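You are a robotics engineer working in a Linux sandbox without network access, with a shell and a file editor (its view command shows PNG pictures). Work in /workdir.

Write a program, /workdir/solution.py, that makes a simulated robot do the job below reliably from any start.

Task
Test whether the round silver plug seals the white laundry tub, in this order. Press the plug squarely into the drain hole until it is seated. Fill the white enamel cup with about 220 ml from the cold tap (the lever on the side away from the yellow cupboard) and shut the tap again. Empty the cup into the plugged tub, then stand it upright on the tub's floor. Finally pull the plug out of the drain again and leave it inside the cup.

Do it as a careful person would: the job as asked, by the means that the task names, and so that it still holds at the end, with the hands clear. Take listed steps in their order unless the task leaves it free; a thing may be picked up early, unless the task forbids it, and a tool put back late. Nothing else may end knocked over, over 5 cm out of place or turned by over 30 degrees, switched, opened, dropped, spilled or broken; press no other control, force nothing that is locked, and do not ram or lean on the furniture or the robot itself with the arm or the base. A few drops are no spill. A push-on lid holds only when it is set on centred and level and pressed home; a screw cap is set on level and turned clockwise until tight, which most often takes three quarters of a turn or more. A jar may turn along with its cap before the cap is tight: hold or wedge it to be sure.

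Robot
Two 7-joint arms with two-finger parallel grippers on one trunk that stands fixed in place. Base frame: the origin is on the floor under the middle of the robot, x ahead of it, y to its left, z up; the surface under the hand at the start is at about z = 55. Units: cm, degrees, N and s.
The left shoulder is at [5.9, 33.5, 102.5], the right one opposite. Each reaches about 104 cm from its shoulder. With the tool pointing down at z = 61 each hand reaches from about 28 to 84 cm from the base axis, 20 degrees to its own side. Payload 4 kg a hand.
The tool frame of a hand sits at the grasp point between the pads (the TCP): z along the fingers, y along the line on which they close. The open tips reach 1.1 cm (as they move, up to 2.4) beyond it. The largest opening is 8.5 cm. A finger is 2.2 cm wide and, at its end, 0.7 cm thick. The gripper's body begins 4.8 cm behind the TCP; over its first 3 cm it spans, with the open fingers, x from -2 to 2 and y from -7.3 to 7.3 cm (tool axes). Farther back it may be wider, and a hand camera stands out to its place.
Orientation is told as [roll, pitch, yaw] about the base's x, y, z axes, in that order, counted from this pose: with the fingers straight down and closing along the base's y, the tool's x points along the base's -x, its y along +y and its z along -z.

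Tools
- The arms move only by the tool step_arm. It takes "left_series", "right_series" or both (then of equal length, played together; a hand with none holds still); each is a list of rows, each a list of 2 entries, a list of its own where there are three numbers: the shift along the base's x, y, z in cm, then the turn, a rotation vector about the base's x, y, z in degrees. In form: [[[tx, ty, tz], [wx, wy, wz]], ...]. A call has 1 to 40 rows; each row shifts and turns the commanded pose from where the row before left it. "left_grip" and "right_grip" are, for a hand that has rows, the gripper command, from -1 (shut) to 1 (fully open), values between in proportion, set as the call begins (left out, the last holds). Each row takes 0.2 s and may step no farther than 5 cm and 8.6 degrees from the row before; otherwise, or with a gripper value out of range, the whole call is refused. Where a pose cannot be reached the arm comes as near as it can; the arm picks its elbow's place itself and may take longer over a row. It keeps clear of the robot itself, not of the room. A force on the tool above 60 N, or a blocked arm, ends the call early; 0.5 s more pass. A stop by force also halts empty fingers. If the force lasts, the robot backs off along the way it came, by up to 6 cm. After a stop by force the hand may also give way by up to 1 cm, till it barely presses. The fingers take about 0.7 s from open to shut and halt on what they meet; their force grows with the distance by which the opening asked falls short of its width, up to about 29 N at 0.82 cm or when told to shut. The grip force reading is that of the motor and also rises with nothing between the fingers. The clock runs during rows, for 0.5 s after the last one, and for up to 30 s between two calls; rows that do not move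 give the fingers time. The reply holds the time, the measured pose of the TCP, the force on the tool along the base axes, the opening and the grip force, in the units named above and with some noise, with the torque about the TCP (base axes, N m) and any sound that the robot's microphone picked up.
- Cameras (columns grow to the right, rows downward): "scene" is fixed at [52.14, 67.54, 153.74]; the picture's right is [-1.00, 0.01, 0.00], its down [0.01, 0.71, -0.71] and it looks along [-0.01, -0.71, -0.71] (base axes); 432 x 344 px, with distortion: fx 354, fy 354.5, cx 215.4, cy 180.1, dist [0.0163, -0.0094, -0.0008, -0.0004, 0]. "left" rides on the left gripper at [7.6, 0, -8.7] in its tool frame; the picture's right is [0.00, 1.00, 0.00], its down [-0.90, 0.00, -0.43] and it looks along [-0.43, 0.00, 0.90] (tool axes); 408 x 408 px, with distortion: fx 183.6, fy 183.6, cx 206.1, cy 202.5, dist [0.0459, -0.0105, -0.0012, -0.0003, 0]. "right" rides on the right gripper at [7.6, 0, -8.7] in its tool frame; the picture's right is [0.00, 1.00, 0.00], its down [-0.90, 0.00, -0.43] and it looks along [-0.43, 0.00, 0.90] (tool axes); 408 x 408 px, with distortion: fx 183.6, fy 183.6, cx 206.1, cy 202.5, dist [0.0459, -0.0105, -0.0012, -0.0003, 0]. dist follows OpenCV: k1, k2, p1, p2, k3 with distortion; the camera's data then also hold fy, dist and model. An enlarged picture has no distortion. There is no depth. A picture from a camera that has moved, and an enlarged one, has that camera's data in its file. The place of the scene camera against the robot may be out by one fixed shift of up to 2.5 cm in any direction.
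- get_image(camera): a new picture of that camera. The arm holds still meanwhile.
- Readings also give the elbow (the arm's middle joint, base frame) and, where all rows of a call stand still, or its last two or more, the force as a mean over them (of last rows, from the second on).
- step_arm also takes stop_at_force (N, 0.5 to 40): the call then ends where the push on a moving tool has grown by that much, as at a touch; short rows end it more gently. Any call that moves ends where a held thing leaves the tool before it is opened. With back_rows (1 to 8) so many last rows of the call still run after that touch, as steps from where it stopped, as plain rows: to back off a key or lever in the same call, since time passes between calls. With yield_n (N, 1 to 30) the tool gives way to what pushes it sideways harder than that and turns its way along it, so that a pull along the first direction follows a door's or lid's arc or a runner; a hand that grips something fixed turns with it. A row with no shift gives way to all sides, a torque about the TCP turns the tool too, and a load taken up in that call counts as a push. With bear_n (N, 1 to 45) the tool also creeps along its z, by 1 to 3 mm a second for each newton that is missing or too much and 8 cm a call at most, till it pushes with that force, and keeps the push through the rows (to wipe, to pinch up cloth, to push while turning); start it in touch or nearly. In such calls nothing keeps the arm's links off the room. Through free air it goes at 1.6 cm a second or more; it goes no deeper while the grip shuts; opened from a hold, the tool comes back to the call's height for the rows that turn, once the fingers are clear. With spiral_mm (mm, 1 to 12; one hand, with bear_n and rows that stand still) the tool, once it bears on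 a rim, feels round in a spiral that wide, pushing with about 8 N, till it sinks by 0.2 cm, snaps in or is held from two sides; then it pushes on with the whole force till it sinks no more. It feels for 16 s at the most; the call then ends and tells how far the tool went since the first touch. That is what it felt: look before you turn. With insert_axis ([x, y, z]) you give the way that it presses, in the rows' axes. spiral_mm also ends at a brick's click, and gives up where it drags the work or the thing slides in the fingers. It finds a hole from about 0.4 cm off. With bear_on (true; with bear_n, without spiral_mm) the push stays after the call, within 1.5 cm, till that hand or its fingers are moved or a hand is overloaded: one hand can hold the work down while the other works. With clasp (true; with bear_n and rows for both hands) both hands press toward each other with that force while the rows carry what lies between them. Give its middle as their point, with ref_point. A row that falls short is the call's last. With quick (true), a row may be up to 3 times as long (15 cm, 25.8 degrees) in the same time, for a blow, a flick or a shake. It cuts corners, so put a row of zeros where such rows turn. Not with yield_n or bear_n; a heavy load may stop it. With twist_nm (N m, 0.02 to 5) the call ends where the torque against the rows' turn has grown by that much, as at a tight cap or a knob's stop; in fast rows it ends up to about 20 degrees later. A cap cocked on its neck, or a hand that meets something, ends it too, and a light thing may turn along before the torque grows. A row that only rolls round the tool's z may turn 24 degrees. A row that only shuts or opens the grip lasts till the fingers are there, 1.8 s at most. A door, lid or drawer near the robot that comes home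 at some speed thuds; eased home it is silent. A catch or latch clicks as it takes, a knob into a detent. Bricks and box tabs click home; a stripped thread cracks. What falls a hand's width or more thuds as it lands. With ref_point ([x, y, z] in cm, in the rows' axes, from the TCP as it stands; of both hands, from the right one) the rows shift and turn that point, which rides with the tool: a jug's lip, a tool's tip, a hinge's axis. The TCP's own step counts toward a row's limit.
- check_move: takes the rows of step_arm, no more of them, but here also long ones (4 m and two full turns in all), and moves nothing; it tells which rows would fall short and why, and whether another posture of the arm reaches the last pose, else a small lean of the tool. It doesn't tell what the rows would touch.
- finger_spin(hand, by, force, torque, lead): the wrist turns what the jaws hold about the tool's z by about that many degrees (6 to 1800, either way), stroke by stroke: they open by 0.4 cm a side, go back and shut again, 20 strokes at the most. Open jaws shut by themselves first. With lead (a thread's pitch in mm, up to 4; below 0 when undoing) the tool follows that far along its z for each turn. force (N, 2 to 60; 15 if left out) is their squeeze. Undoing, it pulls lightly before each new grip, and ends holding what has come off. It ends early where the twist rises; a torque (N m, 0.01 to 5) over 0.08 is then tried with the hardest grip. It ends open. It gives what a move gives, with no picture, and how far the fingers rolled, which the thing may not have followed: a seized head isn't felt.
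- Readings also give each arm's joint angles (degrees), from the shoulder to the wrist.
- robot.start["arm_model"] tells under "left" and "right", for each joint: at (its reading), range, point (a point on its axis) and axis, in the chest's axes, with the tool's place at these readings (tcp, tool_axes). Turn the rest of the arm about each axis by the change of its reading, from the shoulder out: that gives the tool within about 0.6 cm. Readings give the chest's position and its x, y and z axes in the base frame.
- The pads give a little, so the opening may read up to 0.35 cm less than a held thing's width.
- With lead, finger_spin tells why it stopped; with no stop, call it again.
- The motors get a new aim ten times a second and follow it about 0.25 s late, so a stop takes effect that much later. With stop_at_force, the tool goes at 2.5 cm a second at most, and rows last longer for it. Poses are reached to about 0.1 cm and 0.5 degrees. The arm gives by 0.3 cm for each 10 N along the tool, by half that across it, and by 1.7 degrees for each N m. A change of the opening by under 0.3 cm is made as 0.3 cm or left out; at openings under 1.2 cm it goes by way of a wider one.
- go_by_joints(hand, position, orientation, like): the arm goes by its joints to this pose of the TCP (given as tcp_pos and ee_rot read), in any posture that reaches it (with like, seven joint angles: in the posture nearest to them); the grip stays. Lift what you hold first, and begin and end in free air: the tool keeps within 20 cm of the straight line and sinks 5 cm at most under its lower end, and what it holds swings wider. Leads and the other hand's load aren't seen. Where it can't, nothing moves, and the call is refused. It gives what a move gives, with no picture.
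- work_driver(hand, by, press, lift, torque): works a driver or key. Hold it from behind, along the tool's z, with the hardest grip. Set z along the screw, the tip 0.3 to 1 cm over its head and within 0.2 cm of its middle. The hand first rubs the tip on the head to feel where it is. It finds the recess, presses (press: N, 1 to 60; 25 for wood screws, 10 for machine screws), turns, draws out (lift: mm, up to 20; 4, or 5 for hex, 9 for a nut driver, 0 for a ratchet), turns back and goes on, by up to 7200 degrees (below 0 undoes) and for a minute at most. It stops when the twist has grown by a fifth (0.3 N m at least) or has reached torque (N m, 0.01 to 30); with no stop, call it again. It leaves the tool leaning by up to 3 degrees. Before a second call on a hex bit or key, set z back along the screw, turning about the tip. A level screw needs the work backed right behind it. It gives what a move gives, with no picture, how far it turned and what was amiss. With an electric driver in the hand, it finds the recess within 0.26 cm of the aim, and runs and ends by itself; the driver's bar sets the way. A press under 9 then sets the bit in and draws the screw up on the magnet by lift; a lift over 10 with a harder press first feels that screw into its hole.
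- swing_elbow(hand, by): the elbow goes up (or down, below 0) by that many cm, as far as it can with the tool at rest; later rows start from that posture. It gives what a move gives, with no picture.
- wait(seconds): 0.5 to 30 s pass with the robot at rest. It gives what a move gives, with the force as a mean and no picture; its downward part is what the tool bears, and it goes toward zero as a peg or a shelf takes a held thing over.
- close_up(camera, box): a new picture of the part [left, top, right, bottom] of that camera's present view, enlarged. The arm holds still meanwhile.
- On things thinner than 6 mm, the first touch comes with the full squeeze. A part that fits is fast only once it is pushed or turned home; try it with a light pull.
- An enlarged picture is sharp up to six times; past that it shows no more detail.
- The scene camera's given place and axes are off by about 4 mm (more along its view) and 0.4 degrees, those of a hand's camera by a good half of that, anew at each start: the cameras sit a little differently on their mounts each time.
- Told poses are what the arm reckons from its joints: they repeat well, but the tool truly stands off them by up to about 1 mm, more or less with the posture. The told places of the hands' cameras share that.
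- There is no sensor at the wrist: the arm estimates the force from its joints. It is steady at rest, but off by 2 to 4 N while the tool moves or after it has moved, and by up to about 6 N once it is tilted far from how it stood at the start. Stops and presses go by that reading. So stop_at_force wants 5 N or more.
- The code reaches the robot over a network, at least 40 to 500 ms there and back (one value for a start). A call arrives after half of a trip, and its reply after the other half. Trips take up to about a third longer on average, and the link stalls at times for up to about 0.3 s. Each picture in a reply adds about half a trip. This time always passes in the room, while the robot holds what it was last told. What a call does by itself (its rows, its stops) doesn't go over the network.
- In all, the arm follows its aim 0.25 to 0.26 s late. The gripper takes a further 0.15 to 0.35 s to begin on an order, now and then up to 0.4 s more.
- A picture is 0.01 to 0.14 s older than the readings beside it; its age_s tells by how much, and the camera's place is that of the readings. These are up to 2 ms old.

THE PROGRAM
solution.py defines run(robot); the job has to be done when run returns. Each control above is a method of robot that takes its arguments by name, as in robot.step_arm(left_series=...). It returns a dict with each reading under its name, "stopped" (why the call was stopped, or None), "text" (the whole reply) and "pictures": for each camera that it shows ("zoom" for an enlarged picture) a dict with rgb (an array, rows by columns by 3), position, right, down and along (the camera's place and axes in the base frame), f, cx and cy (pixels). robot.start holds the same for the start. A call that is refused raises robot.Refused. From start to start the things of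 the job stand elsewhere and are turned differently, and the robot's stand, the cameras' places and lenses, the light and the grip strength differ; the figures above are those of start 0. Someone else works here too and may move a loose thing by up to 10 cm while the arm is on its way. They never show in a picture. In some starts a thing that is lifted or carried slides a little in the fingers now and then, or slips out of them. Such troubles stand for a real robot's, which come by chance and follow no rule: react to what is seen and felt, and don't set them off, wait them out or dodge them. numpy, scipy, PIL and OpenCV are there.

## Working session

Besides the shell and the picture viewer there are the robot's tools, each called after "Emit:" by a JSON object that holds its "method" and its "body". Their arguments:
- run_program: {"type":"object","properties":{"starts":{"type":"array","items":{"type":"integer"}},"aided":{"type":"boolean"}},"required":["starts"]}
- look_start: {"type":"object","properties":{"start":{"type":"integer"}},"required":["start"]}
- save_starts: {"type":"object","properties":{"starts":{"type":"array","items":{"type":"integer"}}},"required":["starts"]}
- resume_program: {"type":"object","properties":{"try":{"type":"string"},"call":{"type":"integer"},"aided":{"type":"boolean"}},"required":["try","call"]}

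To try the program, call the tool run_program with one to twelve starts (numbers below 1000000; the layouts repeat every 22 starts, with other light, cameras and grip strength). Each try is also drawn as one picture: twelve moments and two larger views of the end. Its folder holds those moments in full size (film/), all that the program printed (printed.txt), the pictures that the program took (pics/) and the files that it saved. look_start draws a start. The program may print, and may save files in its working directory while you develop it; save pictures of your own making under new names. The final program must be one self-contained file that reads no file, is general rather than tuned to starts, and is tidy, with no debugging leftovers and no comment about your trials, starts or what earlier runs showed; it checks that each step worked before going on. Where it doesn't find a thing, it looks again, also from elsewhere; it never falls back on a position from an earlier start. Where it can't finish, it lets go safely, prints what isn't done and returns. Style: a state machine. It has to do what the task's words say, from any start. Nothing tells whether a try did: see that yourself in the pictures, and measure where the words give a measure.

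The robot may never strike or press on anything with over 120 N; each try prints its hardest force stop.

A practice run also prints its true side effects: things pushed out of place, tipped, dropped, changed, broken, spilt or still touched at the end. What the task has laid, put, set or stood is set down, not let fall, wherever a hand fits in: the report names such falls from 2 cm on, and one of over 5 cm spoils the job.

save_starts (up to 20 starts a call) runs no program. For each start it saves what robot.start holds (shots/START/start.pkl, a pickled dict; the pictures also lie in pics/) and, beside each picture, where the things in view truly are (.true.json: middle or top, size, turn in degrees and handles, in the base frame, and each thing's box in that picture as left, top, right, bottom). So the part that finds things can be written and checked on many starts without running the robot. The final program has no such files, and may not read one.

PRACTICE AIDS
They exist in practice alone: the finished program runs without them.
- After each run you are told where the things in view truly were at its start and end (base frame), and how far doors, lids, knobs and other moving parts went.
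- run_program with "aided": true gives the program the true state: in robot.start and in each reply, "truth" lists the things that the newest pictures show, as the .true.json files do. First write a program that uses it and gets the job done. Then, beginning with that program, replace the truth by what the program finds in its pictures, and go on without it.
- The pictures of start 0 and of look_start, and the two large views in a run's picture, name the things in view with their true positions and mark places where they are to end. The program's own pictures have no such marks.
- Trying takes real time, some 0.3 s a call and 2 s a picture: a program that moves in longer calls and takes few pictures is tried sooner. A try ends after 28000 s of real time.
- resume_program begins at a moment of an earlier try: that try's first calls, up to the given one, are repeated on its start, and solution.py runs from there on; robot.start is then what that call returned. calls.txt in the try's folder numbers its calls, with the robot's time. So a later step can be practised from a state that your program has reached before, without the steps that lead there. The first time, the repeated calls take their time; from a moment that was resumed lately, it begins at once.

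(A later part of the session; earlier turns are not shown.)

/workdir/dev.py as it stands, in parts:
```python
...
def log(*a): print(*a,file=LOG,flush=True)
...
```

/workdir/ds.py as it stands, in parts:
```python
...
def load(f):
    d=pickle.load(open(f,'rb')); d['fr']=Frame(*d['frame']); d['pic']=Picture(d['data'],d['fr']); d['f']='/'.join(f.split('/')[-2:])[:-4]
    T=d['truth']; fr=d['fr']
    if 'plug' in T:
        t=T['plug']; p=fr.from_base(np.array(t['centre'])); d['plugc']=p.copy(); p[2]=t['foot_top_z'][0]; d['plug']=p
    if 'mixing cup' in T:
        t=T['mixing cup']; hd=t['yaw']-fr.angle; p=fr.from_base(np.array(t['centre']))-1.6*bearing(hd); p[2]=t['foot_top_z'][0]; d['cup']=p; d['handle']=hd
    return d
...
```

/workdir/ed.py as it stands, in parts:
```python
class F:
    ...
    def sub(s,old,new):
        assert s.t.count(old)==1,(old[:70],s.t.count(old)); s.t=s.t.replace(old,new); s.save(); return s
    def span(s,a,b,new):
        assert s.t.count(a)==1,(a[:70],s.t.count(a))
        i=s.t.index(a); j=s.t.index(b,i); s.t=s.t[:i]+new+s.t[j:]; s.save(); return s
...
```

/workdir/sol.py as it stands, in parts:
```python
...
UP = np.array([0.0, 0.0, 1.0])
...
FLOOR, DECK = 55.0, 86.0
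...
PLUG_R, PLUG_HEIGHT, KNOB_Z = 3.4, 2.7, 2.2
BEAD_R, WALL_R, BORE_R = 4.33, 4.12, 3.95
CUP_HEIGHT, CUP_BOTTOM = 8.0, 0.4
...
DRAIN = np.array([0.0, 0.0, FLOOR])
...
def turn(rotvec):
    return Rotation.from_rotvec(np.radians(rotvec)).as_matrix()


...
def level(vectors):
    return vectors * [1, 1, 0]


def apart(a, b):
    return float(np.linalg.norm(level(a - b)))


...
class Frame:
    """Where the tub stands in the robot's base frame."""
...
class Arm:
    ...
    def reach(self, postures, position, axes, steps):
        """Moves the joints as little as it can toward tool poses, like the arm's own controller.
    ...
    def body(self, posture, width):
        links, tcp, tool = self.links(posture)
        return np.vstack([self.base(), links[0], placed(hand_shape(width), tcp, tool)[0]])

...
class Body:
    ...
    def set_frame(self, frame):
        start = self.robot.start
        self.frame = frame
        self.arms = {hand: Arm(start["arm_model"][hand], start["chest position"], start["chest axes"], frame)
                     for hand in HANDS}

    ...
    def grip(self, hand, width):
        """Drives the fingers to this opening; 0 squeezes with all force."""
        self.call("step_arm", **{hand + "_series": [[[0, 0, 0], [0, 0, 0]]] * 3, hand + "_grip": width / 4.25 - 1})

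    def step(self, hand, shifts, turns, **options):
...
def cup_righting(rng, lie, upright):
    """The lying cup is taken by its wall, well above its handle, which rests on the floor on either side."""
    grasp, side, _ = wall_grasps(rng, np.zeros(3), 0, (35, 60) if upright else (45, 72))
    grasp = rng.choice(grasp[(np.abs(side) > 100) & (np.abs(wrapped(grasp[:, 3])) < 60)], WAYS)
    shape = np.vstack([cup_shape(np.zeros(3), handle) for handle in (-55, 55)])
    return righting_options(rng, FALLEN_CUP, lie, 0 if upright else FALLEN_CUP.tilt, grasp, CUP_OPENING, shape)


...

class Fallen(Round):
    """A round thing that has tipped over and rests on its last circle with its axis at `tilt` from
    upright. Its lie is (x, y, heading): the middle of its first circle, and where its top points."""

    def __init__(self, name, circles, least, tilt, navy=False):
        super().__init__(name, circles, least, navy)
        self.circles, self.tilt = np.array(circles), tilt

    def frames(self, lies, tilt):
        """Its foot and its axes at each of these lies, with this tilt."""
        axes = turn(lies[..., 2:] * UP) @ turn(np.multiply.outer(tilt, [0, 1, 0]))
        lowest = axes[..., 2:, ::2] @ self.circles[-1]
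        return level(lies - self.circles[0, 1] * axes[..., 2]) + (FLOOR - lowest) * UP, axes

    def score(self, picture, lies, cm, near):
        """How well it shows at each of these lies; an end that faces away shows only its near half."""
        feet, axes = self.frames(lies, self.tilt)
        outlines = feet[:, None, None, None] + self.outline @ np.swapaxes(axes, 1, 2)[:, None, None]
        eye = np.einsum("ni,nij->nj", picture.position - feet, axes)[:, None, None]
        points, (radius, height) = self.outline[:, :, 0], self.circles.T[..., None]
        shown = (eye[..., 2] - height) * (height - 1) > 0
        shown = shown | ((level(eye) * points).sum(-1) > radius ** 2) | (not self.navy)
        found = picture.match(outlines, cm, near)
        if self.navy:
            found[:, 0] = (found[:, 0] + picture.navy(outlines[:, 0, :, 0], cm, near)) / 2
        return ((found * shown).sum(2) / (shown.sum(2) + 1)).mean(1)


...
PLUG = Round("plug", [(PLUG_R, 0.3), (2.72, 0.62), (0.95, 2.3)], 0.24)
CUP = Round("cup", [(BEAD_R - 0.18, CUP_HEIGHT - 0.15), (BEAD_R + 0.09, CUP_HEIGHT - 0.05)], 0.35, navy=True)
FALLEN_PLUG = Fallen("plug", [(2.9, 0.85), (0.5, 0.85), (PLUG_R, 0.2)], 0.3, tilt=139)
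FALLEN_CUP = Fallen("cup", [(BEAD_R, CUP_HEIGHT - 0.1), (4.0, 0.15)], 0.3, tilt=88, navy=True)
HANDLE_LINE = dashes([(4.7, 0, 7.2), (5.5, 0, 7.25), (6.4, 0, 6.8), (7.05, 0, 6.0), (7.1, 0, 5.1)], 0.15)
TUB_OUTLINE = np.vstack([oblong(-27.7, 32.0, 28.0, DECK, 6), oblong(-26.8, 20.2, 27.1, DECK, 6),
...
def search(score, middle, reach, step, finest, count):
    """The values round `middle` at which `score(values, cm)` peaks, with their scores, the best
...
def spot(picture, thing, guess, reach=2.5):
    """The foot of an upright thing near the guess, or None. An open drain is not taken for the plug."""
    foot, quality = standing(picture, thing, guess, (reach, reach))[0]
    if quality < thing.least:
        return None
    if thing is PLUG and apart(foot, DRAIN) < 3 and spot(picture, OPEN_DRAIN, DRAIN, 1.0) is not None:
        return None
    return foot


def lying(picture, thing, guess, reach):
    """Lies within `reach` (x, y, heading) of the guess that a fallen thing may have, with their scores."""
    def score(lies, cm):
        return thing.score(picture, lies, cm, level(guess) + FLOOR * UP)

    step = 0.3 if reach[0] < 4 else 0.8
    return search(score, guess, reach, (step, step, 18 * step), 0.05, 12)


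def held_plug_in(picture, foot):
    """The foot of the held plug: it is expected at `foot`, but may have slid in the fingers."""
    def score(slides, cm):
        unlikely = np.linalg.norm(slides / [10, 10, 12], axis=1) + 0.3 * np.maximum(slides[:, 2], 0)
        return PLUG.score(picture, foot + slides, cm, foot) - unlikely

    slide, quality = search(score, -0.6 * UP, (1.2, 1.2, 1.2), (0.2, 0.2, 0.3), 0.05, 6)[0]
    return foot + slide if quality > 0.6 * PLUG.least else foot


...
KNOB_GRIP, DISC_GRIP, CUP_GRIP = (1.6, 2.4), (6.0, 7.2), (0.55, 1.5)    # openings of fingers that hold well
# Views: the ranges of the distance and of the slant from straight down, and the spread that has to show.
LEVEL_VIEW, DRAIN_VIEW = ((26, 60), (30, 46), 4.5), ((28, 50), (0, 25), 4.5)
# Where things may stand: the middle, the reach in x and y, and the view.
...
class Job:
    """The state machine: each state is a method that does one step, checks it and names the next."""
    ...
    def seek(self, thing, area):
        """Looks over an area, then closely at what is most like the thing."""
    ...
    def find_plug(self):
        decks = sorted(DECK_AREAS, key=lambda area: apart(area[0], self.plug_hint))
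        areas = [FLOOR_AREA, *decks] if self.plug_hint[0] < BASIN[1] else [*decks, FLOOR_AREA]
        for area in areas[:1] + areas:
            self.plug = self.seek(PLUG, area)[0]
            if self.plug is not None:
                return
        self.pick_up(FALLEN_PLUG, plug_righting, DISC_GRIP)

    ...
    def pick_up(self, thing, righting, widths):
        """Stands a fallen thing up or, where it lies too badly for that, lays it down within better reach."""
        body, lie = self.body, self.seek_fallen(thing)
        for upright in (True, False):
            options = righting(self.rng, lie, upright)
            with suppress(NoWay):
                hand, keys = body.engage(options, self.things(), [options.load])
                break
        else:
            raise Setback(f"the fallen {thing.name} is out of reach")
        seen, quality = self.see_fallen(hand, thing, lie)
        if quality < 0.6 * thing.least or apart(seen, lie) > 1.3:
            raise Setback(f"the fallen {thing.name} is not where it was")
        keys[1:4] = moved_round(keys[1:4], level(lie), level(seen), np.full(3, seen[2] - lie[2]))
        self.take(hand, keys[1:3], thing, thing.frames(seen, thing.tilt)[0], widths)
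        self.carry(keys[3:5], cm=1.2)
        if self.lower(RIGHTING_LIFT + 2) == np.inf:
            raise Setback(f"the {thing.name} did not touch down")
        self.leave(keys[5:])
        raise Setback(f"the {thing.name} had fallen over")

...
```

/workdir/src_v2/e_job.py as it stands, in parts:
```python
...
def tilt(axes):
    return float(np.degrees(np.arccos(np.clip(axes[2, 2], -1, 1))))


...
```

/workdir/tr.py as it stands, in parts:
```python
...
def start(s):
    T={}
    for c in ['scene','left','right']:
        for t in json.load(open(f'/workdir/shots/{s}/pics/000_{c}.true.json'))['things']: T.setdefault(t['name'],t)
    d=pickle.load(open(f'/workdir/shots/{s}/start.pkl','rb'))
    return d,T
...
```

View /workdir/v/a.png

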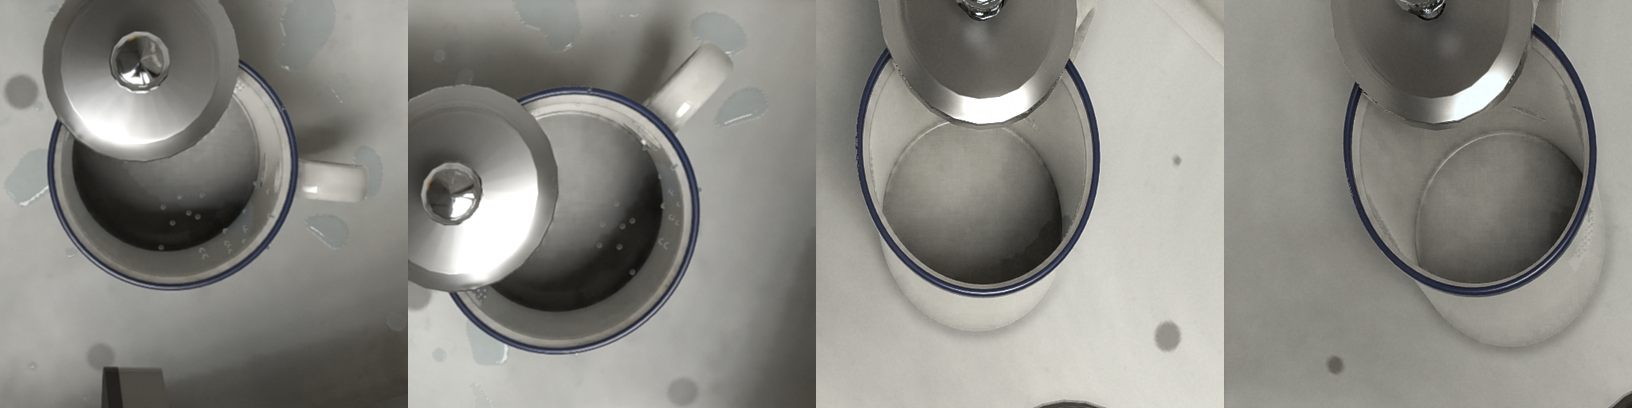

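```bash
cd /workdir && python3 - <<'E'
from ed import F
f=F('src/b_plan.py')
f.sub('''        self.call("step_arm", **{hand + "_series": [[[0, 0, 0], [0, 0, 0]]] * 3, hand + "_grip": width / 4.25 - 1})
''','''        command = min(width / 4.25 - 1, 1.0)
        self.call("step_arm", **{hand + "_series": [[[0, 0, 0], [0, 0, 0]]] * 3, hand + "_grip": command})
''')
f=F('src/c_moves.py')
f.sub('''(35, 60) if upright else (45, 72))''','''(35, 56))''')
f=F('src/d_see.py')
f.span('''class Fallen(Round):''','''    def score(self, picture, lies''','''class Fallen(Round):
    """A round thing that has tipped over and rests on an edge (radius, height) with its axis at `tilt`
    from upright. Its lie is (x, y, heading): the middle of its first circle, and where its top points."""

    def __init__(self, name, circles, least, edge, tilt, navy=False):
        super().__init__(name, circles, least, navy)
        self.circles, self.edge, self.tilt = np.array(circles), edge, tilt

    def frames(self, lies, tilt):
        """Its foot and its axes at each of these lies, with this tilt."""
        axes = turn(lies[..., 2:] * UP) @ turn(np.multiply.outer(tilt, [0, 1, 0]))
        lowest = axes[..., 2:, ::2] @ self.edge
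        return level(lies - self.circles[0, 1] * axes[..., 2]) + (FLOOR - lowest) * UP, axes

''')
f.span('''FALLEN_PLUG = ''','''HANDLE_LINE''','''FALLEN_PLUG = Fallen("plug", [(3.35, 0.0), (PLUG_R, 0.25), (0.5, 0.6)], 0.37, (PLUG_R, 0.6), 139)
FALLEN_CUP = Fallen("cup", [(BEAD_R, CUP_HEIGHT - 0.1), (4.0, 0.15)], 0.45, (4.0, 0.15), 88, navy=True)
''')
f.span('''def lying(''','''def held_plug_in''','''def lying(picture, thing, guess, reach):
    """Lies within `reach` (x, y, heading) of the guess that a fallen thing may have, with their scores.
    The rings of the drain are not taken for it."""
    def score(lies, cm):
        return thing.score(picture, lies, cm, level(guess) + FLOOR * UP) * (np.hypot(*lies.T[:2]) > 2.5)

    step = 0.3 if reach[0] < 4 else 0.8
    return search(score, guess, reach, (step, step, 18 * step), 0.05, 12)


''')
f=F('src/e_job.py')
f.sub('''        self.pick_up(FALLEN_PLUG, plug_righting, DISC_GRIP)''','''        on_rim = self.seek(PLUG, (self.cup + CUP_HEIGHT * UP, (5, 5), RIM_VIEW))[0]
        if on_rim is not None and apart(on_rim, self.cup) > 2.3:
            self.plug = on_rim
        else:
            self.pick_up(FALLEN_PLUG, plug_righting, DISC_GRIP)''')
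f.sub('''LEVEL_VIEW, DRAIN_VIEW = ((26, 60), (30, 46), 4.5), ((28, 50), (0, 25), 4.5)''','''LEVEL_VIEW, DRAIN_VIEW, RIM_VIEW = ((26, 60), (30, 46), 4.5), ((28, 50), (0, 25), 4.5), ((28, 50), (0, 10), 4.5)''')
f.sub('''        if quality < 0.6 * thing.least or apart(seen, lie) > 1.3:
''','''        if quality < thing.least:
            seen = lie
        if apart(seen, lie) > 1.3:
''')
E
python3 build.py; cat > res.py <<'E'
"""resume harness: frame and state from the truth of an earlier logged try"""
import sys,glob,pickle,re; sys.path.insert(0,'/workdir')
import dev, sol, numpy as np
from sol import *
def run(robot):
    for line in open('/workdir/res_cfg.txt'):
        name,call,state=line.split()
        t=[float(l.split()[1]) for l in open('/workdir/runs/%s/calls.txt'%name) if l.split()[0]==call][0]
        if abs(t-robot.start['clock'])<0.6: break
    else: print('no cfg',robot.start['clock']); return
    d=pickle.load(open(sorted(glob.glob('/workdir/runs/%s/*.pkl'%name))[-1],'rb')); fr=Frame(*d['frame'])
    s0=pickle.load(open('/workdir/shots/0/start.pkl','rb'))
    dev.log(name,list(robot.start),list(robot.start.get('pictures',[])))
    for k in('arm_model','chest position','chest axes'):
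        if k not in robot.start: robot.start[k]=s0[k]
    robot.start['pictures']=dict(s0['pictures'],**robot.start.get('pictures',{}))
    def find_tub(job):
        job.body.set_frame(fr); job.plug_hint=DRAIN; job.pours=int(state in('stow_plug',))
        if state=='check_plug': job.plug=DRAIN
        return state
    Job.find_tub=find_tub
    place_cup=Job.place_cup
    Job.place_cup=lambda job:'done'
    sol.run(robot)
E
for s in 030_start125 030_start130 030_start131 030_start132 030_start134 030_start128 030_start135 032_start152 032_start156 032_start158 032_start150 032_start153; do echo $s $(grep -A4 -E "^STATE recover" runs/$s/log.txt | grep -E "^STATE [^r]" | awk '{print $2,$4}' | head -5 | tr '\n' ' '); done; grep -h "^DROP" runs/030_start1{25,30,31,32,34,28}/log.txt | cut -c1-150
```

```text
030_start125 place_plug #51 place_plug #78 place_plug #102 place_plug #127 place_plug #150
030_start130 place_plug #19 place_plug #39 place_plug #66 place_plug #96 place_plug #126
030_start131 place_plug #25 place_plug #46 place_plug #76 place_plug #102 place_plug #128
030_start132 place_plug #32 place_plug #52 check_plug #223 stow_plug #268 stow_plug #295
030_start134 place_plug #38 place_plug #75 place_plug #105 place_plug #128 place_plug #152
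030_start128 place_plug #38 place_cup #90 check_plug #181 check_plug #211 check_plug #232
030_start135 place_plug #35 place_cup #92 check_plug #157 check_plug #177 check_plug #205
032_start152 place_plug #51 place_cup #101 check_plug #194 stow_plug #247 stow_plug #278
032_start156 place_plug #42 place_plug #62 place_plug #104 place_plug #146 place_plug #192
032_start158 place_plug #36 place_plug #75 place_plug #114 place_plug #154 place_plug #192
032_start150 place_plug #30 place_plug #49 check_plug #178 check_plug #226 check_plug #286
032_start153 place_plug #51 check_plug #187 check_plug #228 check_plug #267 check_plug #308
DROP move_plug from [21.84 16.74 88.74] now (array([10.35,  0.16, 56.7 ]), np.float64(39.0681216), 139, 49) n 49 w 0.0
DROP move_plug from [16.21 11.61 88.91] now (array([ 8.8 , 10.01, 56.7 ]), np.float64(-131.899776), 140, 37) n 37 w 0.0
DROP move_plug from [17.76 15.43 88.8 ] now (array([13.52,  9.43, 56.7 ]), np.float64(-259.0303616), 138, 44) n 44 w 0.0
DROP move_plug from [22.56 12.86 88.57] now (array([21.06, 12.64, 86.  ]), np.float64(-150.0), 0, 50) n 50 w 0.0
DROP empty_cup from [ 9.16  0.04 59.3 ] now (array([14.5,  5. , 55. ]), np.float64(-77.0), 0, 221) n 221 w 0.0
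DROP stow_plug from [ 4.56 -6.24 64.39] now (array([-3.34, -0.46, 56.7 ]), np.float64(-34.0), 138, 266) n 266 w 0.0
DROP move_cup from [ 4.3   5.87 58.56] now (array([ 3.92,  4.72, 55.  ]), np.float64(5.047999999999995), 0, 36) n 36 w 0.0
DROP move_plug from [16.19 15.   88.7 ] now (array([11.87, 12.08, 56.7 ]), np.float64(-211.952), 140, 73) n 73 w 0.0
DROP move_plug from [16.72 10.16 88.51] now (array([14.24,  8.25, 55.  ]), np.float64(-137.1590144), 0, 36) n 36 w 0.0
DROP move_cup from [ 0.43  8.49 58.89] now (array([ 0.86,  7.97, 55.  ]), np.float64(-80.1590144), 0, 88) n 88 w 0.0
DROP empty_cup from [ 8.    8.99 65.29] now (array([ 9.47, 19.17, 58.5 ]), np.float64(12.8409856), 88, 179) n 179 w 0.0
```

```bash
cd /workdir && cat > res_cfg.txt <<'E'
030_start125 51 place_plug
030_start130 39 place_plug
030_start131 46 place_plug
030_start132 268 stow_plug
030_start134 75 place_plug
030_start128 181 check_plug
030_start135 177 check_plug
032_start152 247 stow_plug
032_start156 62 place_plug
032_start158 36 place_plug
032_start150 178 check_plug
032_start153 187 check_plug
E
while read n c s; do grep -E "^$c " runs/$n/calls.txt; done < res_cfg.txt; cat > solution.py <<'E'
import sys; sys.path.insert(0,'/workdir')
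from res import run
E
```

```text
51 109.1 s step_arm
39 84.3 s step_arm
46 99.6 s step_arm
268 688.7 s step_arm
75 183.1 s step_arm
181 433.7 s step_arm
177 405.9 s step_arm
247 587.0 s step_arm
62 131.1 s step_arm
36 83.2 s step_arm
178 404.0 s step_arm
187 408.0 s step_arm
```

Emit:
{"method": "resume_program", "body": {"try": "030_start125", "call": 51, "aided": true}}

```text
start 125: the program ran to its end; ended at 327 s after 127 calls; force stops 0; side effects: none; picture: runs/033_start125/film.png
truly, at the start (base frame, cm): plug middle [72.5, 23.4, 87.3], turned -53.0 degrees; laundry tub plug hole top [64.6, -6.2, 55.0], turned -45.0 degrees; mixing cup middle [70.6, -26.9, 59.0], turned -62.0 degrees; laundry tub middle [66.8, -3.9, 43.0], turned -45.0 degrees; laundry tub inside top [62.4, -8.3, 55.0], turned -45.0 degrees
truly, at the end (base frame, cm): plug middle [64.4, -6.1, 56.3], turned -137.0 degrees; laundry tub plug hole top [64.6, -6.2, 55.0], turned -45.0 degrees; mixing cup middle [70.6, -26.9, 59.0], turned -62.0 degrees; laundry tub middle [66.8, -3.9, 43.0], turned -45.0 degrees; laundry tub inside top [62.4, -8.3, 55.0], turned -45.0 degrees; hot tap middle [79.3, 17.6, 93.1], turned to 0.0 degrees (shut 0.0, open 85.0); cold tap middle [88.3, 8.6, 93.1], turned to -0.0 degrees (shut 0.0, open 85.0)
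truly, parts that move: hot tap turns from 0 (shut) to 85 (open) degrees: 0 at the start, 0 to 0 on the way, 0 at the end; tap spout turns from 0 (shut) to 60 (open) degrees: 0 at the start, 0 to 0 on the way, 0 at the end; cold tap turns from 0 (shut) to 85 (open) degrees: -0 at the start, -0 to -0 on the way, -0 at the end
Setback in place_plug: the plug had fallen over.
Done: the plug lies in the cup, which stands upright in the tub.
```

Emit:
{"method": "resume_program", "body": {"try": "030_start130", "call": 39, "aided": true}}

```text
start 130: the program ran to its end; ended at 273 s after 106 calls; force stops 0; side effects: none; picture: runs/034_start130/film.png
truly, at the start (base frame, cm): plug middle [84.9, 2.3, 87.3], turned -66.0 degrees; laundry tub plug hole top [56.3, -5.0, 55.0], turned -90.0 degrees; mixing cup middle [52.4, -16.3, 59.0], turned 146.0 degrees; laundry tub middle [59.4, -5.0, 43.0], turned -90.0 degrees; laundry tub inside top [53.3, -5.0, 55.0], turned -90.0 degrees; tap spout middle [75.7, -5.0, 113.0], turned to 0.0 degrees (shut 0.0, open 60.0)
truly, at the end (base frame, cm): plug middle [56.5, -5.0, 56.3], turned -149.0 degrees; laundry tub plug hole top [56.3, -5.0, 55.0], turned -90.0 degrees; mixing cup middle [52.4, -16.3, 59.0], turned 146.0 degrees; laundry tub middle [59.4, -5.0, 43.0], turned -90.0 degrees; laundry tub inside top [53.3, -5.0, 55.0], turned -90.0 degrees; hot tap middle [83.5, 1.4, 93.1], turned to 0.0 degrees (shut 0.0, open 85.0); cold tap middle [83.5, -11.4, 93.1], turned to -0.0 degrees (shut 0.0, open 85.0)
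truly, parts that move: tap spout turns from 0 (shut) to 60 (open) degrees: 0 at the start, 0 to 0 on the way, 0 at the end; hot tap turns from 0 (shut) to 85 (open) degrees: 0 at the start, 0 to 0 on the way, 0 at the end; cold tap turns from 0 (shut) to 85 (open) degrees: -0 at the start, -0 to -0 on the way, -0 at the end
Setback in place_plug: the plug had fallen over.
Done: the plug lies in the cup, which stands upright in the tub.
```

Emit:
{"method": "resume_program", "body": {"try": "030_start131", "call": 46, "aided": true}}

```text
start 131: the program ran to its end; ended at 276 s after 96 calls; force stops 0; side effects: none; picture: runs/035_start131/film.png
truly, at the start (base frame, cm): plug middle [37.6, 65.5, 87.3], turned -99.0 degrees; laundry tub plug hole top [55.0, 41.3, 55.0], turned 0.0 degrees; mixing cup middle [46.9, 38.6, 59.0], turned -76.0 degrees; laundry tub middle [55.0, 44.4, 43.0], turned 0.0 degrees; laundry tub inside top [55.0, 38.3, 55.0], turned 0.0 degrees; tap spout middle [55.0, 60.7, 113.0], turned to 0.0 degrees (shut 0.0, open 60.0); hot tap middle [48.7, 68.5, 93.1], turned to 0.0 degrees (shut 0.0, open 85.0); cold tap middle [61.4, 68.5, 93.1], turned to -0.0 degrees (shut 0.0, open 85.0)
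truly, at the end (base frame, cm): plug middle [55.3, 41.3, 56.3], turned -21.0 degrees; laundry tub plug hole top [55.0, 41.3, 55.0], turned 0.0 degrees; mixing cup middle [45.1, 32.4, 59.0], turned -77.0 degrees; laundry tub middle [55.0, 44.4, 43.0], turned 0.0 degrees; laundry tub inside top [55.0, 38.3, 55.0], turned 0.0 degrees; cold tap middle [61.4, 68.5, 93.1], turned to -0.0 degrees (shut 0.0, open 85.0); hot tap middle [48.7, 68.5, 93.1], turned to 0.0 degrees (shut 0.0, open 85.0)
truly, parts that move: tap spout turns from 0 (shut) to 60 (open) degrees: 0 at the start, 0 to 0 on the way, 0 at the end; hot tap turns from 0 (shut) to 85 (open) degrees: 0 at the start, 0 to 0 on the way, 0 at the end; cold tap turns from 0 (shut) to 85 (open) degrees: -0 at the start, -0 to -0 on the way, -0 at the end
Setback in place_plug: the plug had fallen over.
Done: the plug lies in the cup, which stands upright in the tub.
```

Emit:
{"method": "resume_program", "body": {"try": "030_start134", "call": 75, "aided": true}}

```text
start 134: the program ran to its end; ended at 597 s after 251 calls; force stops 0; side effects: sink drain plug was dropped, not set down; picture: runs/036_start134/film.png
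truly, at the start (base frame, cm): plug middle [70.1, 35.1, 87.3], turned -165.0 degrees; laundry tub plug hole top [64.6, 0.9, 55.0], turned -45.0 degrees; mixing cup middle [63.5, 9.5, 59.0], turned 30.0 degrees; laundry tub middle [66.8, 3.1, 43.0], turned -45.0 degrees; laundry tub inside top [62.4, -1.2, 55.0], turned -45.0 degrees
truly, at the end (base frame, cm): plug middle [64.4, 18.0, 56.7], turned -167.0 degrees; laundry tub plug hole top [64.6, 0.9, 55.0], turned -45.0 degrees; mixing cup middle [55.7, 13.1, 59.0], turned 67.0 degrees; laundry tub middle [66.8, 3.1, 43.0], turned -45.0 degrees; laundry tub inside top [62.4, -1.2, 55.0], turned -45.0 degrees
truly, parts that move: tap spout turns from 0 (shut) to 60 (open) degrees: 0 at the start, 0 to 0 on the way, 0 at the end; cold tap turns from 0 (shut) to 85 (open) degrees: -0 at the start, -0 to -0 on the way, -0 at the end; hot tap turns from 0 (shut) to 85 (open) degrees: 0 at the start, 0 to 0 on the way, 0 at the end
Setback in place_plug: the fallen plug is out of reach.
Setback in place_plug: the fallen plug is out of reach.
Setback in place_plug: the fallen plug is out of reach.
Setback in place_plug: the fallen plug is out of reach.
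Setback in place_plug: the plug is not where it was.
Setback in place_plug: the fallen plug is out of reach.
Setback in place_plug: the plug is not where it was.
Not done: plug the drain; fill the cup; empty the cup into the plugged tub and stand it up; leave the plug in the cup; draw the hands back.
```

Emit:
{"method": "resume_program", "body": {"try": "032_start156", "call": 62, "aided": true}}

```text
start 156: the program ran to its end; ended at 262 s after 88 calls; force stops 0; side effects: none; picture: runs/037_start156/film.png
truly, at the start (base frame, cm): plug middle [70.1, 35.1, 87.3], turned -165.0 degrees; laundry tub plug hole top [64.6, 0.9, 55.0], turned -45.0 degrees; mixing cup middle [63.5, 9.5, 59.0], turned 30.0 degrees; laundry tub middle [66.8, 3.1, 43.0], turned -45.0 degrees; laundry tub inside top [62.4, -1.2, 55.0], turned -45.0 degrees
truly, at the end (base frame, cm): plug middle [64.2, 1.1, 56.3], turned -165.0 degrees; laundry tub plug hole top [64.6, 0.9, 55.0], turned -45.0 degrees; mixing cup middle [63.2, 14.0, 59.0], turned 46.0 degrees; laundry tub middle [66.8, 3.1, 43.0], turned -45.0 degrees; laundry tub inside top [62.4, -1.2, 55.0], turned -45.0 degrees; hot tap middle [79.3, 24.7, 93.1], turned to 0.0 degrees (shut 0.0, open 85.0); cold tap middle [88.3, 15.6, 93.1], turned to -0.0 degrees (shut 0.0, open 85.0)
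truly, parts that move: tap spout turns from 0 (shut) to 60 (open) degrees: 0 at the start, 0 to 0 on the way, 0 at the end; hot tap turns from 0 (shut) to 85 (open) degrees: 0 at the start, 0 to 0 on the way, 0 at the end; cold tap turns from 0 (shut) to 85 (open) degrees: -0 at the start, -0 to -0 on the way, -0 at the end
Done: the plug lies in the cup, which stands upright in the tub.
```

Emit:
{"method": "resume_program", "body": {"try": "032_start158", "call": 36, "aided": true}}

```text
start 158: the program ran to its end; ended at 270 s after 98 calls; force stops 0; side effects: none; picture: runs/038_start158/film.png
truly, at the start (base frame, cm): plug middle [70.7, 23.3, 87.3], turned 75.0 degrees; laundry tub plug hole top [64.6, -6.2, 55.0], turned -45.0 degrees; mixing cup middle [74.1, -14.2, 59.0], turned -84.0 degrees; laundry tub middle [66.8, -3.9, 43.0], turned -45.0 degrees; laundry tub inside top [62.4, -8.3, 55.0], turned -45.0 degrees; tap spout middle [78.3, 7.6, 113.0], turned to 0.0 degrees (shut 0.0, open 60.0)
truly, at the end (base frame, cm): plug middle [64.7, -6.1, 56.3], turned -120.0 degrees; laundry tub plug hole top [64.6, -6.2, 55.0], turned -45.0 degrees; mixing cup middle [74.1, -14.2, 59.0], turned -84.0 degrees; laundry tub middle [66.8, -3.9, 43.0], turned -45.0 degrees; laundry tub inside top [62.4, -8.3, 55.0], turned -45.0 degrees; cold tap middle [88.3, 8.6, 93.1], turned to -0.0 degrees (shut 0.0, open 85.0); hot tap middle [79.3, 17.6, 93.1], turned to 0.0 degrees (shut 0.0, open 85.0)
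truly, parts that move: tap spout turns from 0 (shut) to 60 (open) degrees: 0 at the start, 0 to 0 on the way, 0 at the end; hot tap turns from 0 (shut) to 85 (open) degrees: 0 at the start, 0 to 0 on the way, 0 at the end; cold tap turns from 0 (shut) to 85 (open) degrees: -0 at the start, -0 to -0 on the way, -0 at the end
Setback in place_plug: the plug had fallen over.
Done: the plug lies in the cup, which stands upright in the tub.
```

Emit:
{"method": "resume_program", "body": {"try": "030_start132", "call": 268, "aided": true}}

```text
start 132: the program ran to its end; ended at 992 s after 127 calls; force stops 0; side effects: none; picture: runs/039_start132/film.png
truly, at the start (base frame, cm): plug middle [77.6, 10.1, 87.3], turned -138.0 degrees; laundry tub plug hole top [51.3, 0.0, 55.0], turned -90.0 degrees; mixing cup middle [58.4, -10.9, 59.0], turned -158.0 degrees; laundry tub middle [54.4, 0.0, 43.0], turned -90.0 degrees; laundry tub inside top [48.3, 0.0, 55.0], turned -90.0 degrees; tap spout middle [70.7, 0.0, 113.0], turned to 0.0 degrees (shut 0.0, open 60.0); hot tap middle [78.5, 6.4, 93.1], turned to 0.0 degrees (shut 0.0, open 85.0)
truly, at the end (base frame, cm): plug middle [58.2, -11.0, 56.7], turned 147.0 degrees; laundry tub plug hole top [51.3, 0.0, 55.0], turned -90.0 degrees; mixing cup middle [58.9, -12.3, 59.0], turned -62.0 degrees; laundry tub middle [54.4, 0.0, 43.0], turned -90.0 degrees; laundry tub inside top [48.3, 0.0, 55.0], turned -90.0 degrees
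truly, parts that move: tap spout turns from 0 (shut) to 60 (open) degrees: 0 at the start, 0 to 0 on the way, 0 at the end; hot tap turns from 0 (shut) to 85 (open) degrees: 0 at the start, 0 to 0 on the way, 0 at the end; cold tap turns from 0 (shut) to 85 (open) degrees: -0 at the start, -0 to 7 on the way, 0.1 at the end
Setback in stow_plug: the plug had fallen over.
Setback in stow_plug: the left hand did not get through: stopped in row 6 (left hand): the held thing left the tool; the commanded pose is now the measured one.
Done: the plug lies in the cup, which stands upright in the tub.
```

Emit:
{"method": "resume_program", "body": {"try": "032_start152", "call": 247, "aided": true}}

```text
start 152: the program ran to its end; ended at 670 s after 53 calls; force stops 0; side effects: none; picture: runs/040_start152/film.png
truly, at the start (base frame, cm): plug middle [84.9, 2.3, 87.3], turned -66.0 degrees; laundry tub plug hole top [56.3, -5.0, 55.0], turned -90.0 degrees; mixing cup middle [52.4, -16.2, 59.0], turned 146.0 degrees; laundry tub middle [59.5, -5.0, 43.0], turned -90.0 degrees; laundry tub inside top [53.3, -5.0, 55.0], turned -90.0 degrees; tap spout middle [75.7, -5.0, 113.0], turned to 0.0 degrees (shut 0.0, open 60.0)
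truly, at the end (base frame, cm): plug middle [55.2, -16.5, 56.7], turned -54.0 degrees; laundry tub plug hole top [56.3, -5.0, 55.0], turned -90.0 degrees; mixing cup middle [56.5, -17.4, 59.0], turned -25.0 degrees; laundry tub middle [59.5, -5.0, 43.0], turned -90.0 degrees; laundry tub inside top [53.3, -5.0, 55.0], turned -90.0 degrees
truly, parts that move: tap spout turns from 0 (shut) to 60 (open) degrees: 0 at the start, 0 to 0 on the way, 0 at the end; hot tap turns from 0 (shut) to 85 (open) degrees: 0 at the start, 0 to 0 on the way, 0 at the end; cold tap turns from 0 (shut) to 85 (open) degrees: -0 at the start, -0 to 7.4 on the way, 0 at the end
Done: the plug lies in the cup, which stands upright in the tub.
```

```bash
cd /workdir && grep -E "LYING|lying|SETBACK|engage (pick|move)|NOWAY|spot plug.*OK|spot cup.*OK" runs/036_start134/log.txt | awk '/lying/{q=$0; sub(/.* q /,"",q); if (q+0<0.33) next} {print}' | cut -c1-170; for r in 033_start125 034_start130 035_start131 038_start158 039_start132; do echo == $r; grep -A16 "engage pick_up" runs/$r/log.txt | grep -E "pick_up|lying|   #|recover" | cut -c1-150; done
```

```text
  spot cup #4 [ 1.15 10.73 55.  ] q 0.59 OK err [ 0.24 -0.34  0.  ] tilt 0 
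  spot plug #12 [-0.54  0.03 55.  ] q 0.31 OK err [-12.42 -12.05  -1.7 ] tilt 140 
  spot plug #22 [-0.98  0.08 55.  ] q 0.33 OK err [-12.85 -12.    -1.7 ] tilt 140 
  LYING plug #46 [11.44 11.05 42.42] q 0.41 true [11.87 12.08 56.7 ] 55 140 
  lying plug #47 [11.51 11.07 48.43] q 0.56 true [11.87 12.08 56.7 ] 55 140 
  NOWAY pick_up
  NOWAY pick_up
SETBACK place_plug the fallen plug is out of reach #50
  spot plug #53 [ 0.45 -0.49 55.  ] q 0.25 OK err [-11.43 -12.56  -1.7 ] tilt 140 
  spot plug #60 [-0.24 -0.56 55.  ] q 0.32 OK err [-12.11 -12.63  -1.7 ] tilt 140 
  LYING plug #84 [11.56 11.18 25.48] q 0.42 true [11.87 12.08 56.7 ] 55 140 
  lying plug #85 [11.56 11.09 45.95] q 0.50 true [11.87 12.08 56.7 ] 55 140 
  NOWAY pick_up
  NOWAY pick_up
SETBACK place_plug the fallen plug is out of reach #88
  spot plug #91 [ 0.64 -0.35 55.  ] q 0.25 OK err [-11.23 -12.42  -1.7 ] tilt 140 
  spot plug #97 [-0.65 -0.62 55.  ] q 0.31 OK err [-12.52 -12.69  -1.7 ] tilt 140 
  LYING plug #119 [ 12.15  11.47 100.7 ] q 0.41 true [11.87 12.08 56.7 ] 55 140 
  lying plug #120 [11.74 11.17 67.14] q 0.51 true [11.87 12.08 56.7 ] 55 140 
  NOWAY pick_up
  NOWAY pick_up
SETBACK place_plug the fallen plug is out of reach #123
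  spot plug #126 [ 0.52 -0.07 55.  ] q 0.27 OK err [-11.35 -12.15  -1.7 ] tilt 140 
  spot plug #132 [-0.74 -0.52 55.  ] q 0.31 OK err [-12.62 -12.59  -1.7 ] tilt 140 
  LYING plug #155 [12.1  11.71  2.17] q 0.35 true [11.87 12.08 56.7 ] 55 140 
  lying plug #156 [11.48 11.22 29.47] q 0.51 true [11.87 12.08 56.7 ] 55 140 
  NOWAY pick_up
  NOWAY pick_up
SETBACK place_plug the fallen plug is out of reach #159
  spot plug #163 [ 0.65 -0.26 55.  ] q 0.27 OK err [-11.22 -12.34  -1.7 ] tilt 140 
  spot plug #171 [ 0.12 -0.6  55.  ] q 0.31 OK err [-11.76 -12.68  -1.7 ] tilt 140 
  spot plug #172 [11.87 12.09 55.  ] q 0.27 OK err [ 0.    0.02 -1.7 ] tilt 140 
  NOWAY move_plug
  engage move_cup left #174 cpu 3.1 key [ -2.75  10.95  66.39 267.02   1.5  180.  ] q [27. 55. -1. 85.  1. 39. 20.]
  spot cup #175 [ 0.82 11.19 55.  ] q 0.39 OK err [-0.09  0.12  0.  ] tilt 0 
  spot cup #186 [ 0.7  14.34 55.  ] q 0.40 OK err [-0.07  0.18  0.  ] tilt 0 
  engage move_plug left #189 cpu 2.9 key [ 11.71  12.22  58.79 -36.21   7.38   0.  ] q [  1.  62. -28.  83.  46.  41. 121.]
SETBACK place_plug the plug is not where it was #190
  spot plug #199 [-1.44 -0.89 55.  ] q 0.29 OK err [-13.32 -12.96  -1.7 ] tilt 140 
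  spot plug #205 [ 0.48 -0.38 55.  ] q 0.30 OK err [-11.39 -12.46  -1.7 ] tilt 140 
  LYING plug #226 [11.57 11.15 55.37] q 0.41 true [11.87 12.08 56.7 ] 55 140 
  lying plug #227 [11.72 11.08 63.42] q 0.56 true [11.87 12.08 56.7 ] 55 140 
  NOWAY pick_up
  NOWAY pick_up
SETBACK place_plug the fallen plug is out of reach #230
  spot plug #233 [ 0.89  0.18 55.  ] q 0.27 OK err [-10.98 -11.9   -1.7 ] tilt 140 
  spot plug #242 [-0.11 -0.63 55.  ] q 0.30 OK err [-11.98 -12.7   -1.7 ] tilt 140 
  spot plug #243 [11.99 12.01 55.  ] q 0.26 OK err [ 0.12 -0.06 -1.7 ] tilt 140 
  engage move_plug left #246 cpu 2.7 key [ 11.76  12.07  58.78 -14.07   8.79   0.  ] q [ 14.  59. -10.  82.  25.  37. 111.]
SETBACK place_plug the plug is not where it was #247
== 033_start125
  engage pick_up right #47 cpu 2.0 key [  9.22   1.61  62.38 -67.45  27.67  35.11] q [ 30.  75. -25.  61.  68.  51.  43.]
  lying plug #48 [10.46 -1.26 66.06] q 0.41 true [10.35  0.16 56.7 ] 62 139 
   #49 t182 r [10.42 -0.81 58.  ] F [1.1 2.  0.7] w 8.52 {'stop_at_force': 10}  
   #50 t184 r [10.43 -0.83 58.06] F [1.1 2.  0.8] w 6.56   
   #51 t186 r [10.46 -0.8  63.88] F [ 0.1 -0.3 -1.1] w 6.56   
   #52 t194 r [  8.54 -11.63  63.92] F [ 0.3  0.4 -1.8] w 6.56   
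   #53 t199 r [  8.72 -11.73  57.99] F [-0.3  0.4 -0.9] w 6.56 {'stop_at_force': 6} stopped in row 23 (right hand): the force on the tool changed by a
   #54 t201 r [  8.6  -11.68  58.02] F [-0.7 -0.1 -0.2] w 8.52   
   #55 t202 r [  8.59 -11.61  58.32] F [ 0.1 -0.1 -2.1] w 8.52   
   #56 t205 r [ 2.69 -4.87 62.84] F [-0.4 -0.3  1. ] w 8.52   
STATE recover t205 #56 ('plug', array([  7.36, -10.85,  55.  ]), 0) ('cup', array([-10.64, -17.06,  55.  ]), 0)
   #57 t207 r [ 2.69 -4.88 62.77] F [-0.4 -0.3  1. ] w 1.52   
== 034_start130
  engage pick_up left #51 cpu 3.3 key [ 5.83  9.23 61.98  7.47 35.52 13.55] q [  33.   65.  -13.   98.  -74.  -37. -130.]
  lying plug #52 [   9.9     9.72 -201.81] q 0.32 true [ 8.8  10.01 56.7 ] 169 140 
   #53 t166 l [ 8.83  9.69 57.9 ] F [-0.5  1.3  1.4] w 8.52 {'stop_at_force': 10}  
   #54 t168 l [ 8.84  9.59 57.93] F [-1.   0.6  2.6] w 6.64   
   #55 t170 l [ 8.68  9.7  63.83] F [-0.7  0.4 -0.1] w 6.56   
   #56 t179 l [ 0.92 15.33 64.34] F [-1.3 -0.1 -0.3] w 6.56   
   #57 t181 l [-0.38 16.3  64.32] F [-0.6  1.5 -1. ] w 6.56   
   #58 t186 l [-0.28 16.23 58.99] F [-0.9  0.9  0. ] w 6.56 {'stop_at_force': 6} stopped in row 21 (left hand): the force on the tool changed by as mu
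   #59 t188 l [-0.28 16.23 59.  ] F [-0.7  0.5 -0.1] w 8.52   
   #60 t189 l [-0.35 16.26 59.38] F [-0.2  1.1 -1.1] w 8.52   
   #61 t192 l [-2.97  9.43 66.17] F [-0.   1.3  0.1] w 8.52   
STATE recover t192 #61 ('plug', array([-0.01, 14.49, 55.  ]), 0) ('cup', array([ -2.43, -12.21,  55.  ]), 0)
   #62 t194 l [-2.97  9.47 66.14] F [-0.   1.2  0.2] w 1.44   
== 035_start131
  engage pick_up left #46 cpu 2.7 key [  10.17    9.36   61.52    1.47   42.96 -178.36] q [  13.   67.    6.  110. -108.  -39.    9.]
  lying plug #47 [  13.96    9.4  -180.31] q 0.58 true [13.52  9.43 56.7 ] 180 138 
   #48 t174 l [13.44  9.41 57.95] F [-1.6  0.8  1.8] w 8.52 {'stop_at_force': 10}  
   #49 t176 l [13.4   9.38 57.99] F [-1.3  1.   1.9] w 6.56   
   #50 t178 l [13.34  9.41 63.85] F [ 1.  -0.3 -0.3] w 6.56   
   #51 t187 l [  9.74 -12.48  64.19] F [0.7 1.5 1.5] w 6.56   
   #52 t189 l [  9.21 -15.84  64.24] F [ 1.5  1.6 -0.7] w 6.56   
   #53 t194 l [  9.26 -15.83  58.79] F [ 1.2 -0.2  2.4] w 6.56 {'stop_at_force': 6} stopped in row 20 (left hand): the force on the tool changed by as
   #54 t196 l [  9.26 -15.83  58.79] F [ 1.2 -0.4  2. ] w 8.48   
   #55 t197 l [  9.14 -15.83  59.21] F [0.9 0.4 0.7] w 8.48   
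   #56 t200 l [  4.02 -12.53  67.07] F [ 1.3 -0.1  0.2] w 8.48   
STATE recover t200 #56 ('plug', array([  8.01, -15.07,  55.  ]), 0) ('cup', array([-7.12, 10.5 , 55.  ]), 0)
   #57 t203 l [  4.02 -12.57  67.05] F [1.1 0.2 0.4] w 1.52   
== 038_start158
  engage pick_up right #47 cpu 2.8 key [ 10.54  12.52  61.32  24.92  45.85 161.95] q [ 22.  72.   2.  85.  73. -35. -14.]
  lying plug #48 [  14.69   14.76 -127.43] q 0.55 true [14.03 14.24 56.7 ] -124 139 
   #49 t163 r [14.16 14.45 57.9 ] F [ 1.2 -1.6 -3.7] w 8.47 {'stop_at_force': 10}  
   #50 t165 r [14.16 14.44 57.86] F [ 1.1 -1.6 -2.8] w 6.73   
   #51 t167 r [14.16 14.43 63.83] F [ 0.5 -1.3 -1.2] w 6.73   
   #52 t175 r [ 3.24 13.57 64.18] F [ 1.5  0.4 -1.6] w 6.73   
   #53 t181 r [ 3.24 13.58 58.52] F [ 1.3 -1.5 -1.3] w 6.73 {'stop_at_force': 6} stopped in row 22 (right hand): the force on the tool changed by as m
   #54 t182 r [ 3.25 13.59 58.52] F [ 1.6 -1.5 -2.1] w 8.47   
   #55 t184 r [ 3.24 13.58 58.87] F [ 1.6 -1.6 -3.3] w 8.47   
   #56 t186 r [ 0.05  7.31 66.03] F [ 1.3  0.1 -1.2] w 8.47   
STATE recover t186 #56 ('plug', array([ 1.87, 12.66, 55.  ]), 0) ('cup', array([  1.71, -10.91,  55.  ]), 0)
   #57 t189 r [ 0.03  7.31 65.99] F [ 1.3  0.2 -1. ] w 1.52   
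== 039_start132
  engage pick_up left #61 cpu 3.8 key [ -4.27  -1.31  62.71  41.15  19.01 -20.01] q [ 30.  70. -43.  86.  74.  64.  15.]
  lying plug #62 [  -2.73    0.12 -114.37] q 0.35 true [-3.34 -0.46 56.7 ] -108 138 
   #63 t817 l [-3.14 -0.16 57.98] F [-0.1  0.  -1.3] w 8.51 {'stop_at_force': 10}  
   #64 t820 l [-3.06 -0.2  58.08] F [ 1.  -0.6 -1.5] w 6.72   
   #65 t822 l [-3.07 -0.22 63.99] F [ 0.1 -1.4 -3.9] w 6.72   
   #66 t831 l [ 8.95 12.22 63.92] F [ 1.  -1.8 -1.1] w 6.72   
   #67 t832 l [ 9.65 12.94 63.88] F [ 2.2 -1.  -1.9] w 6.72   
   #68 t837 l [ 9.69 12.84 58.38] F [ 0.9 -1.1 -0.1] w 6.72 {'stop_at_force': 6} stopped in row 21 (left hand): the force on the tool changed by as mu
   #69 t839 l [ 9.7  12.84 58.38] F [ 1.2 -1.  -0.9] w 8.51   
   #70 t840 l [ 9.64 12.89 58.73] F [ 1.2 -1.3 -1.7] w 8.51   
   #71 t843 l [ 3.91  6.08 63.36] F [ 2.4 -0.1 -0.6] w 8.51   
STATE recover t843 #71 ('plug', array([ 9.06, 12.84, 55.  ]), 0) ('cup', array([  7.01, -10.44,  55.  ]), 0)
   #72 t846 l [ 3.92  6.12 63.32] F [ 2.1 -0.1 -0.4] w 1.47   
```

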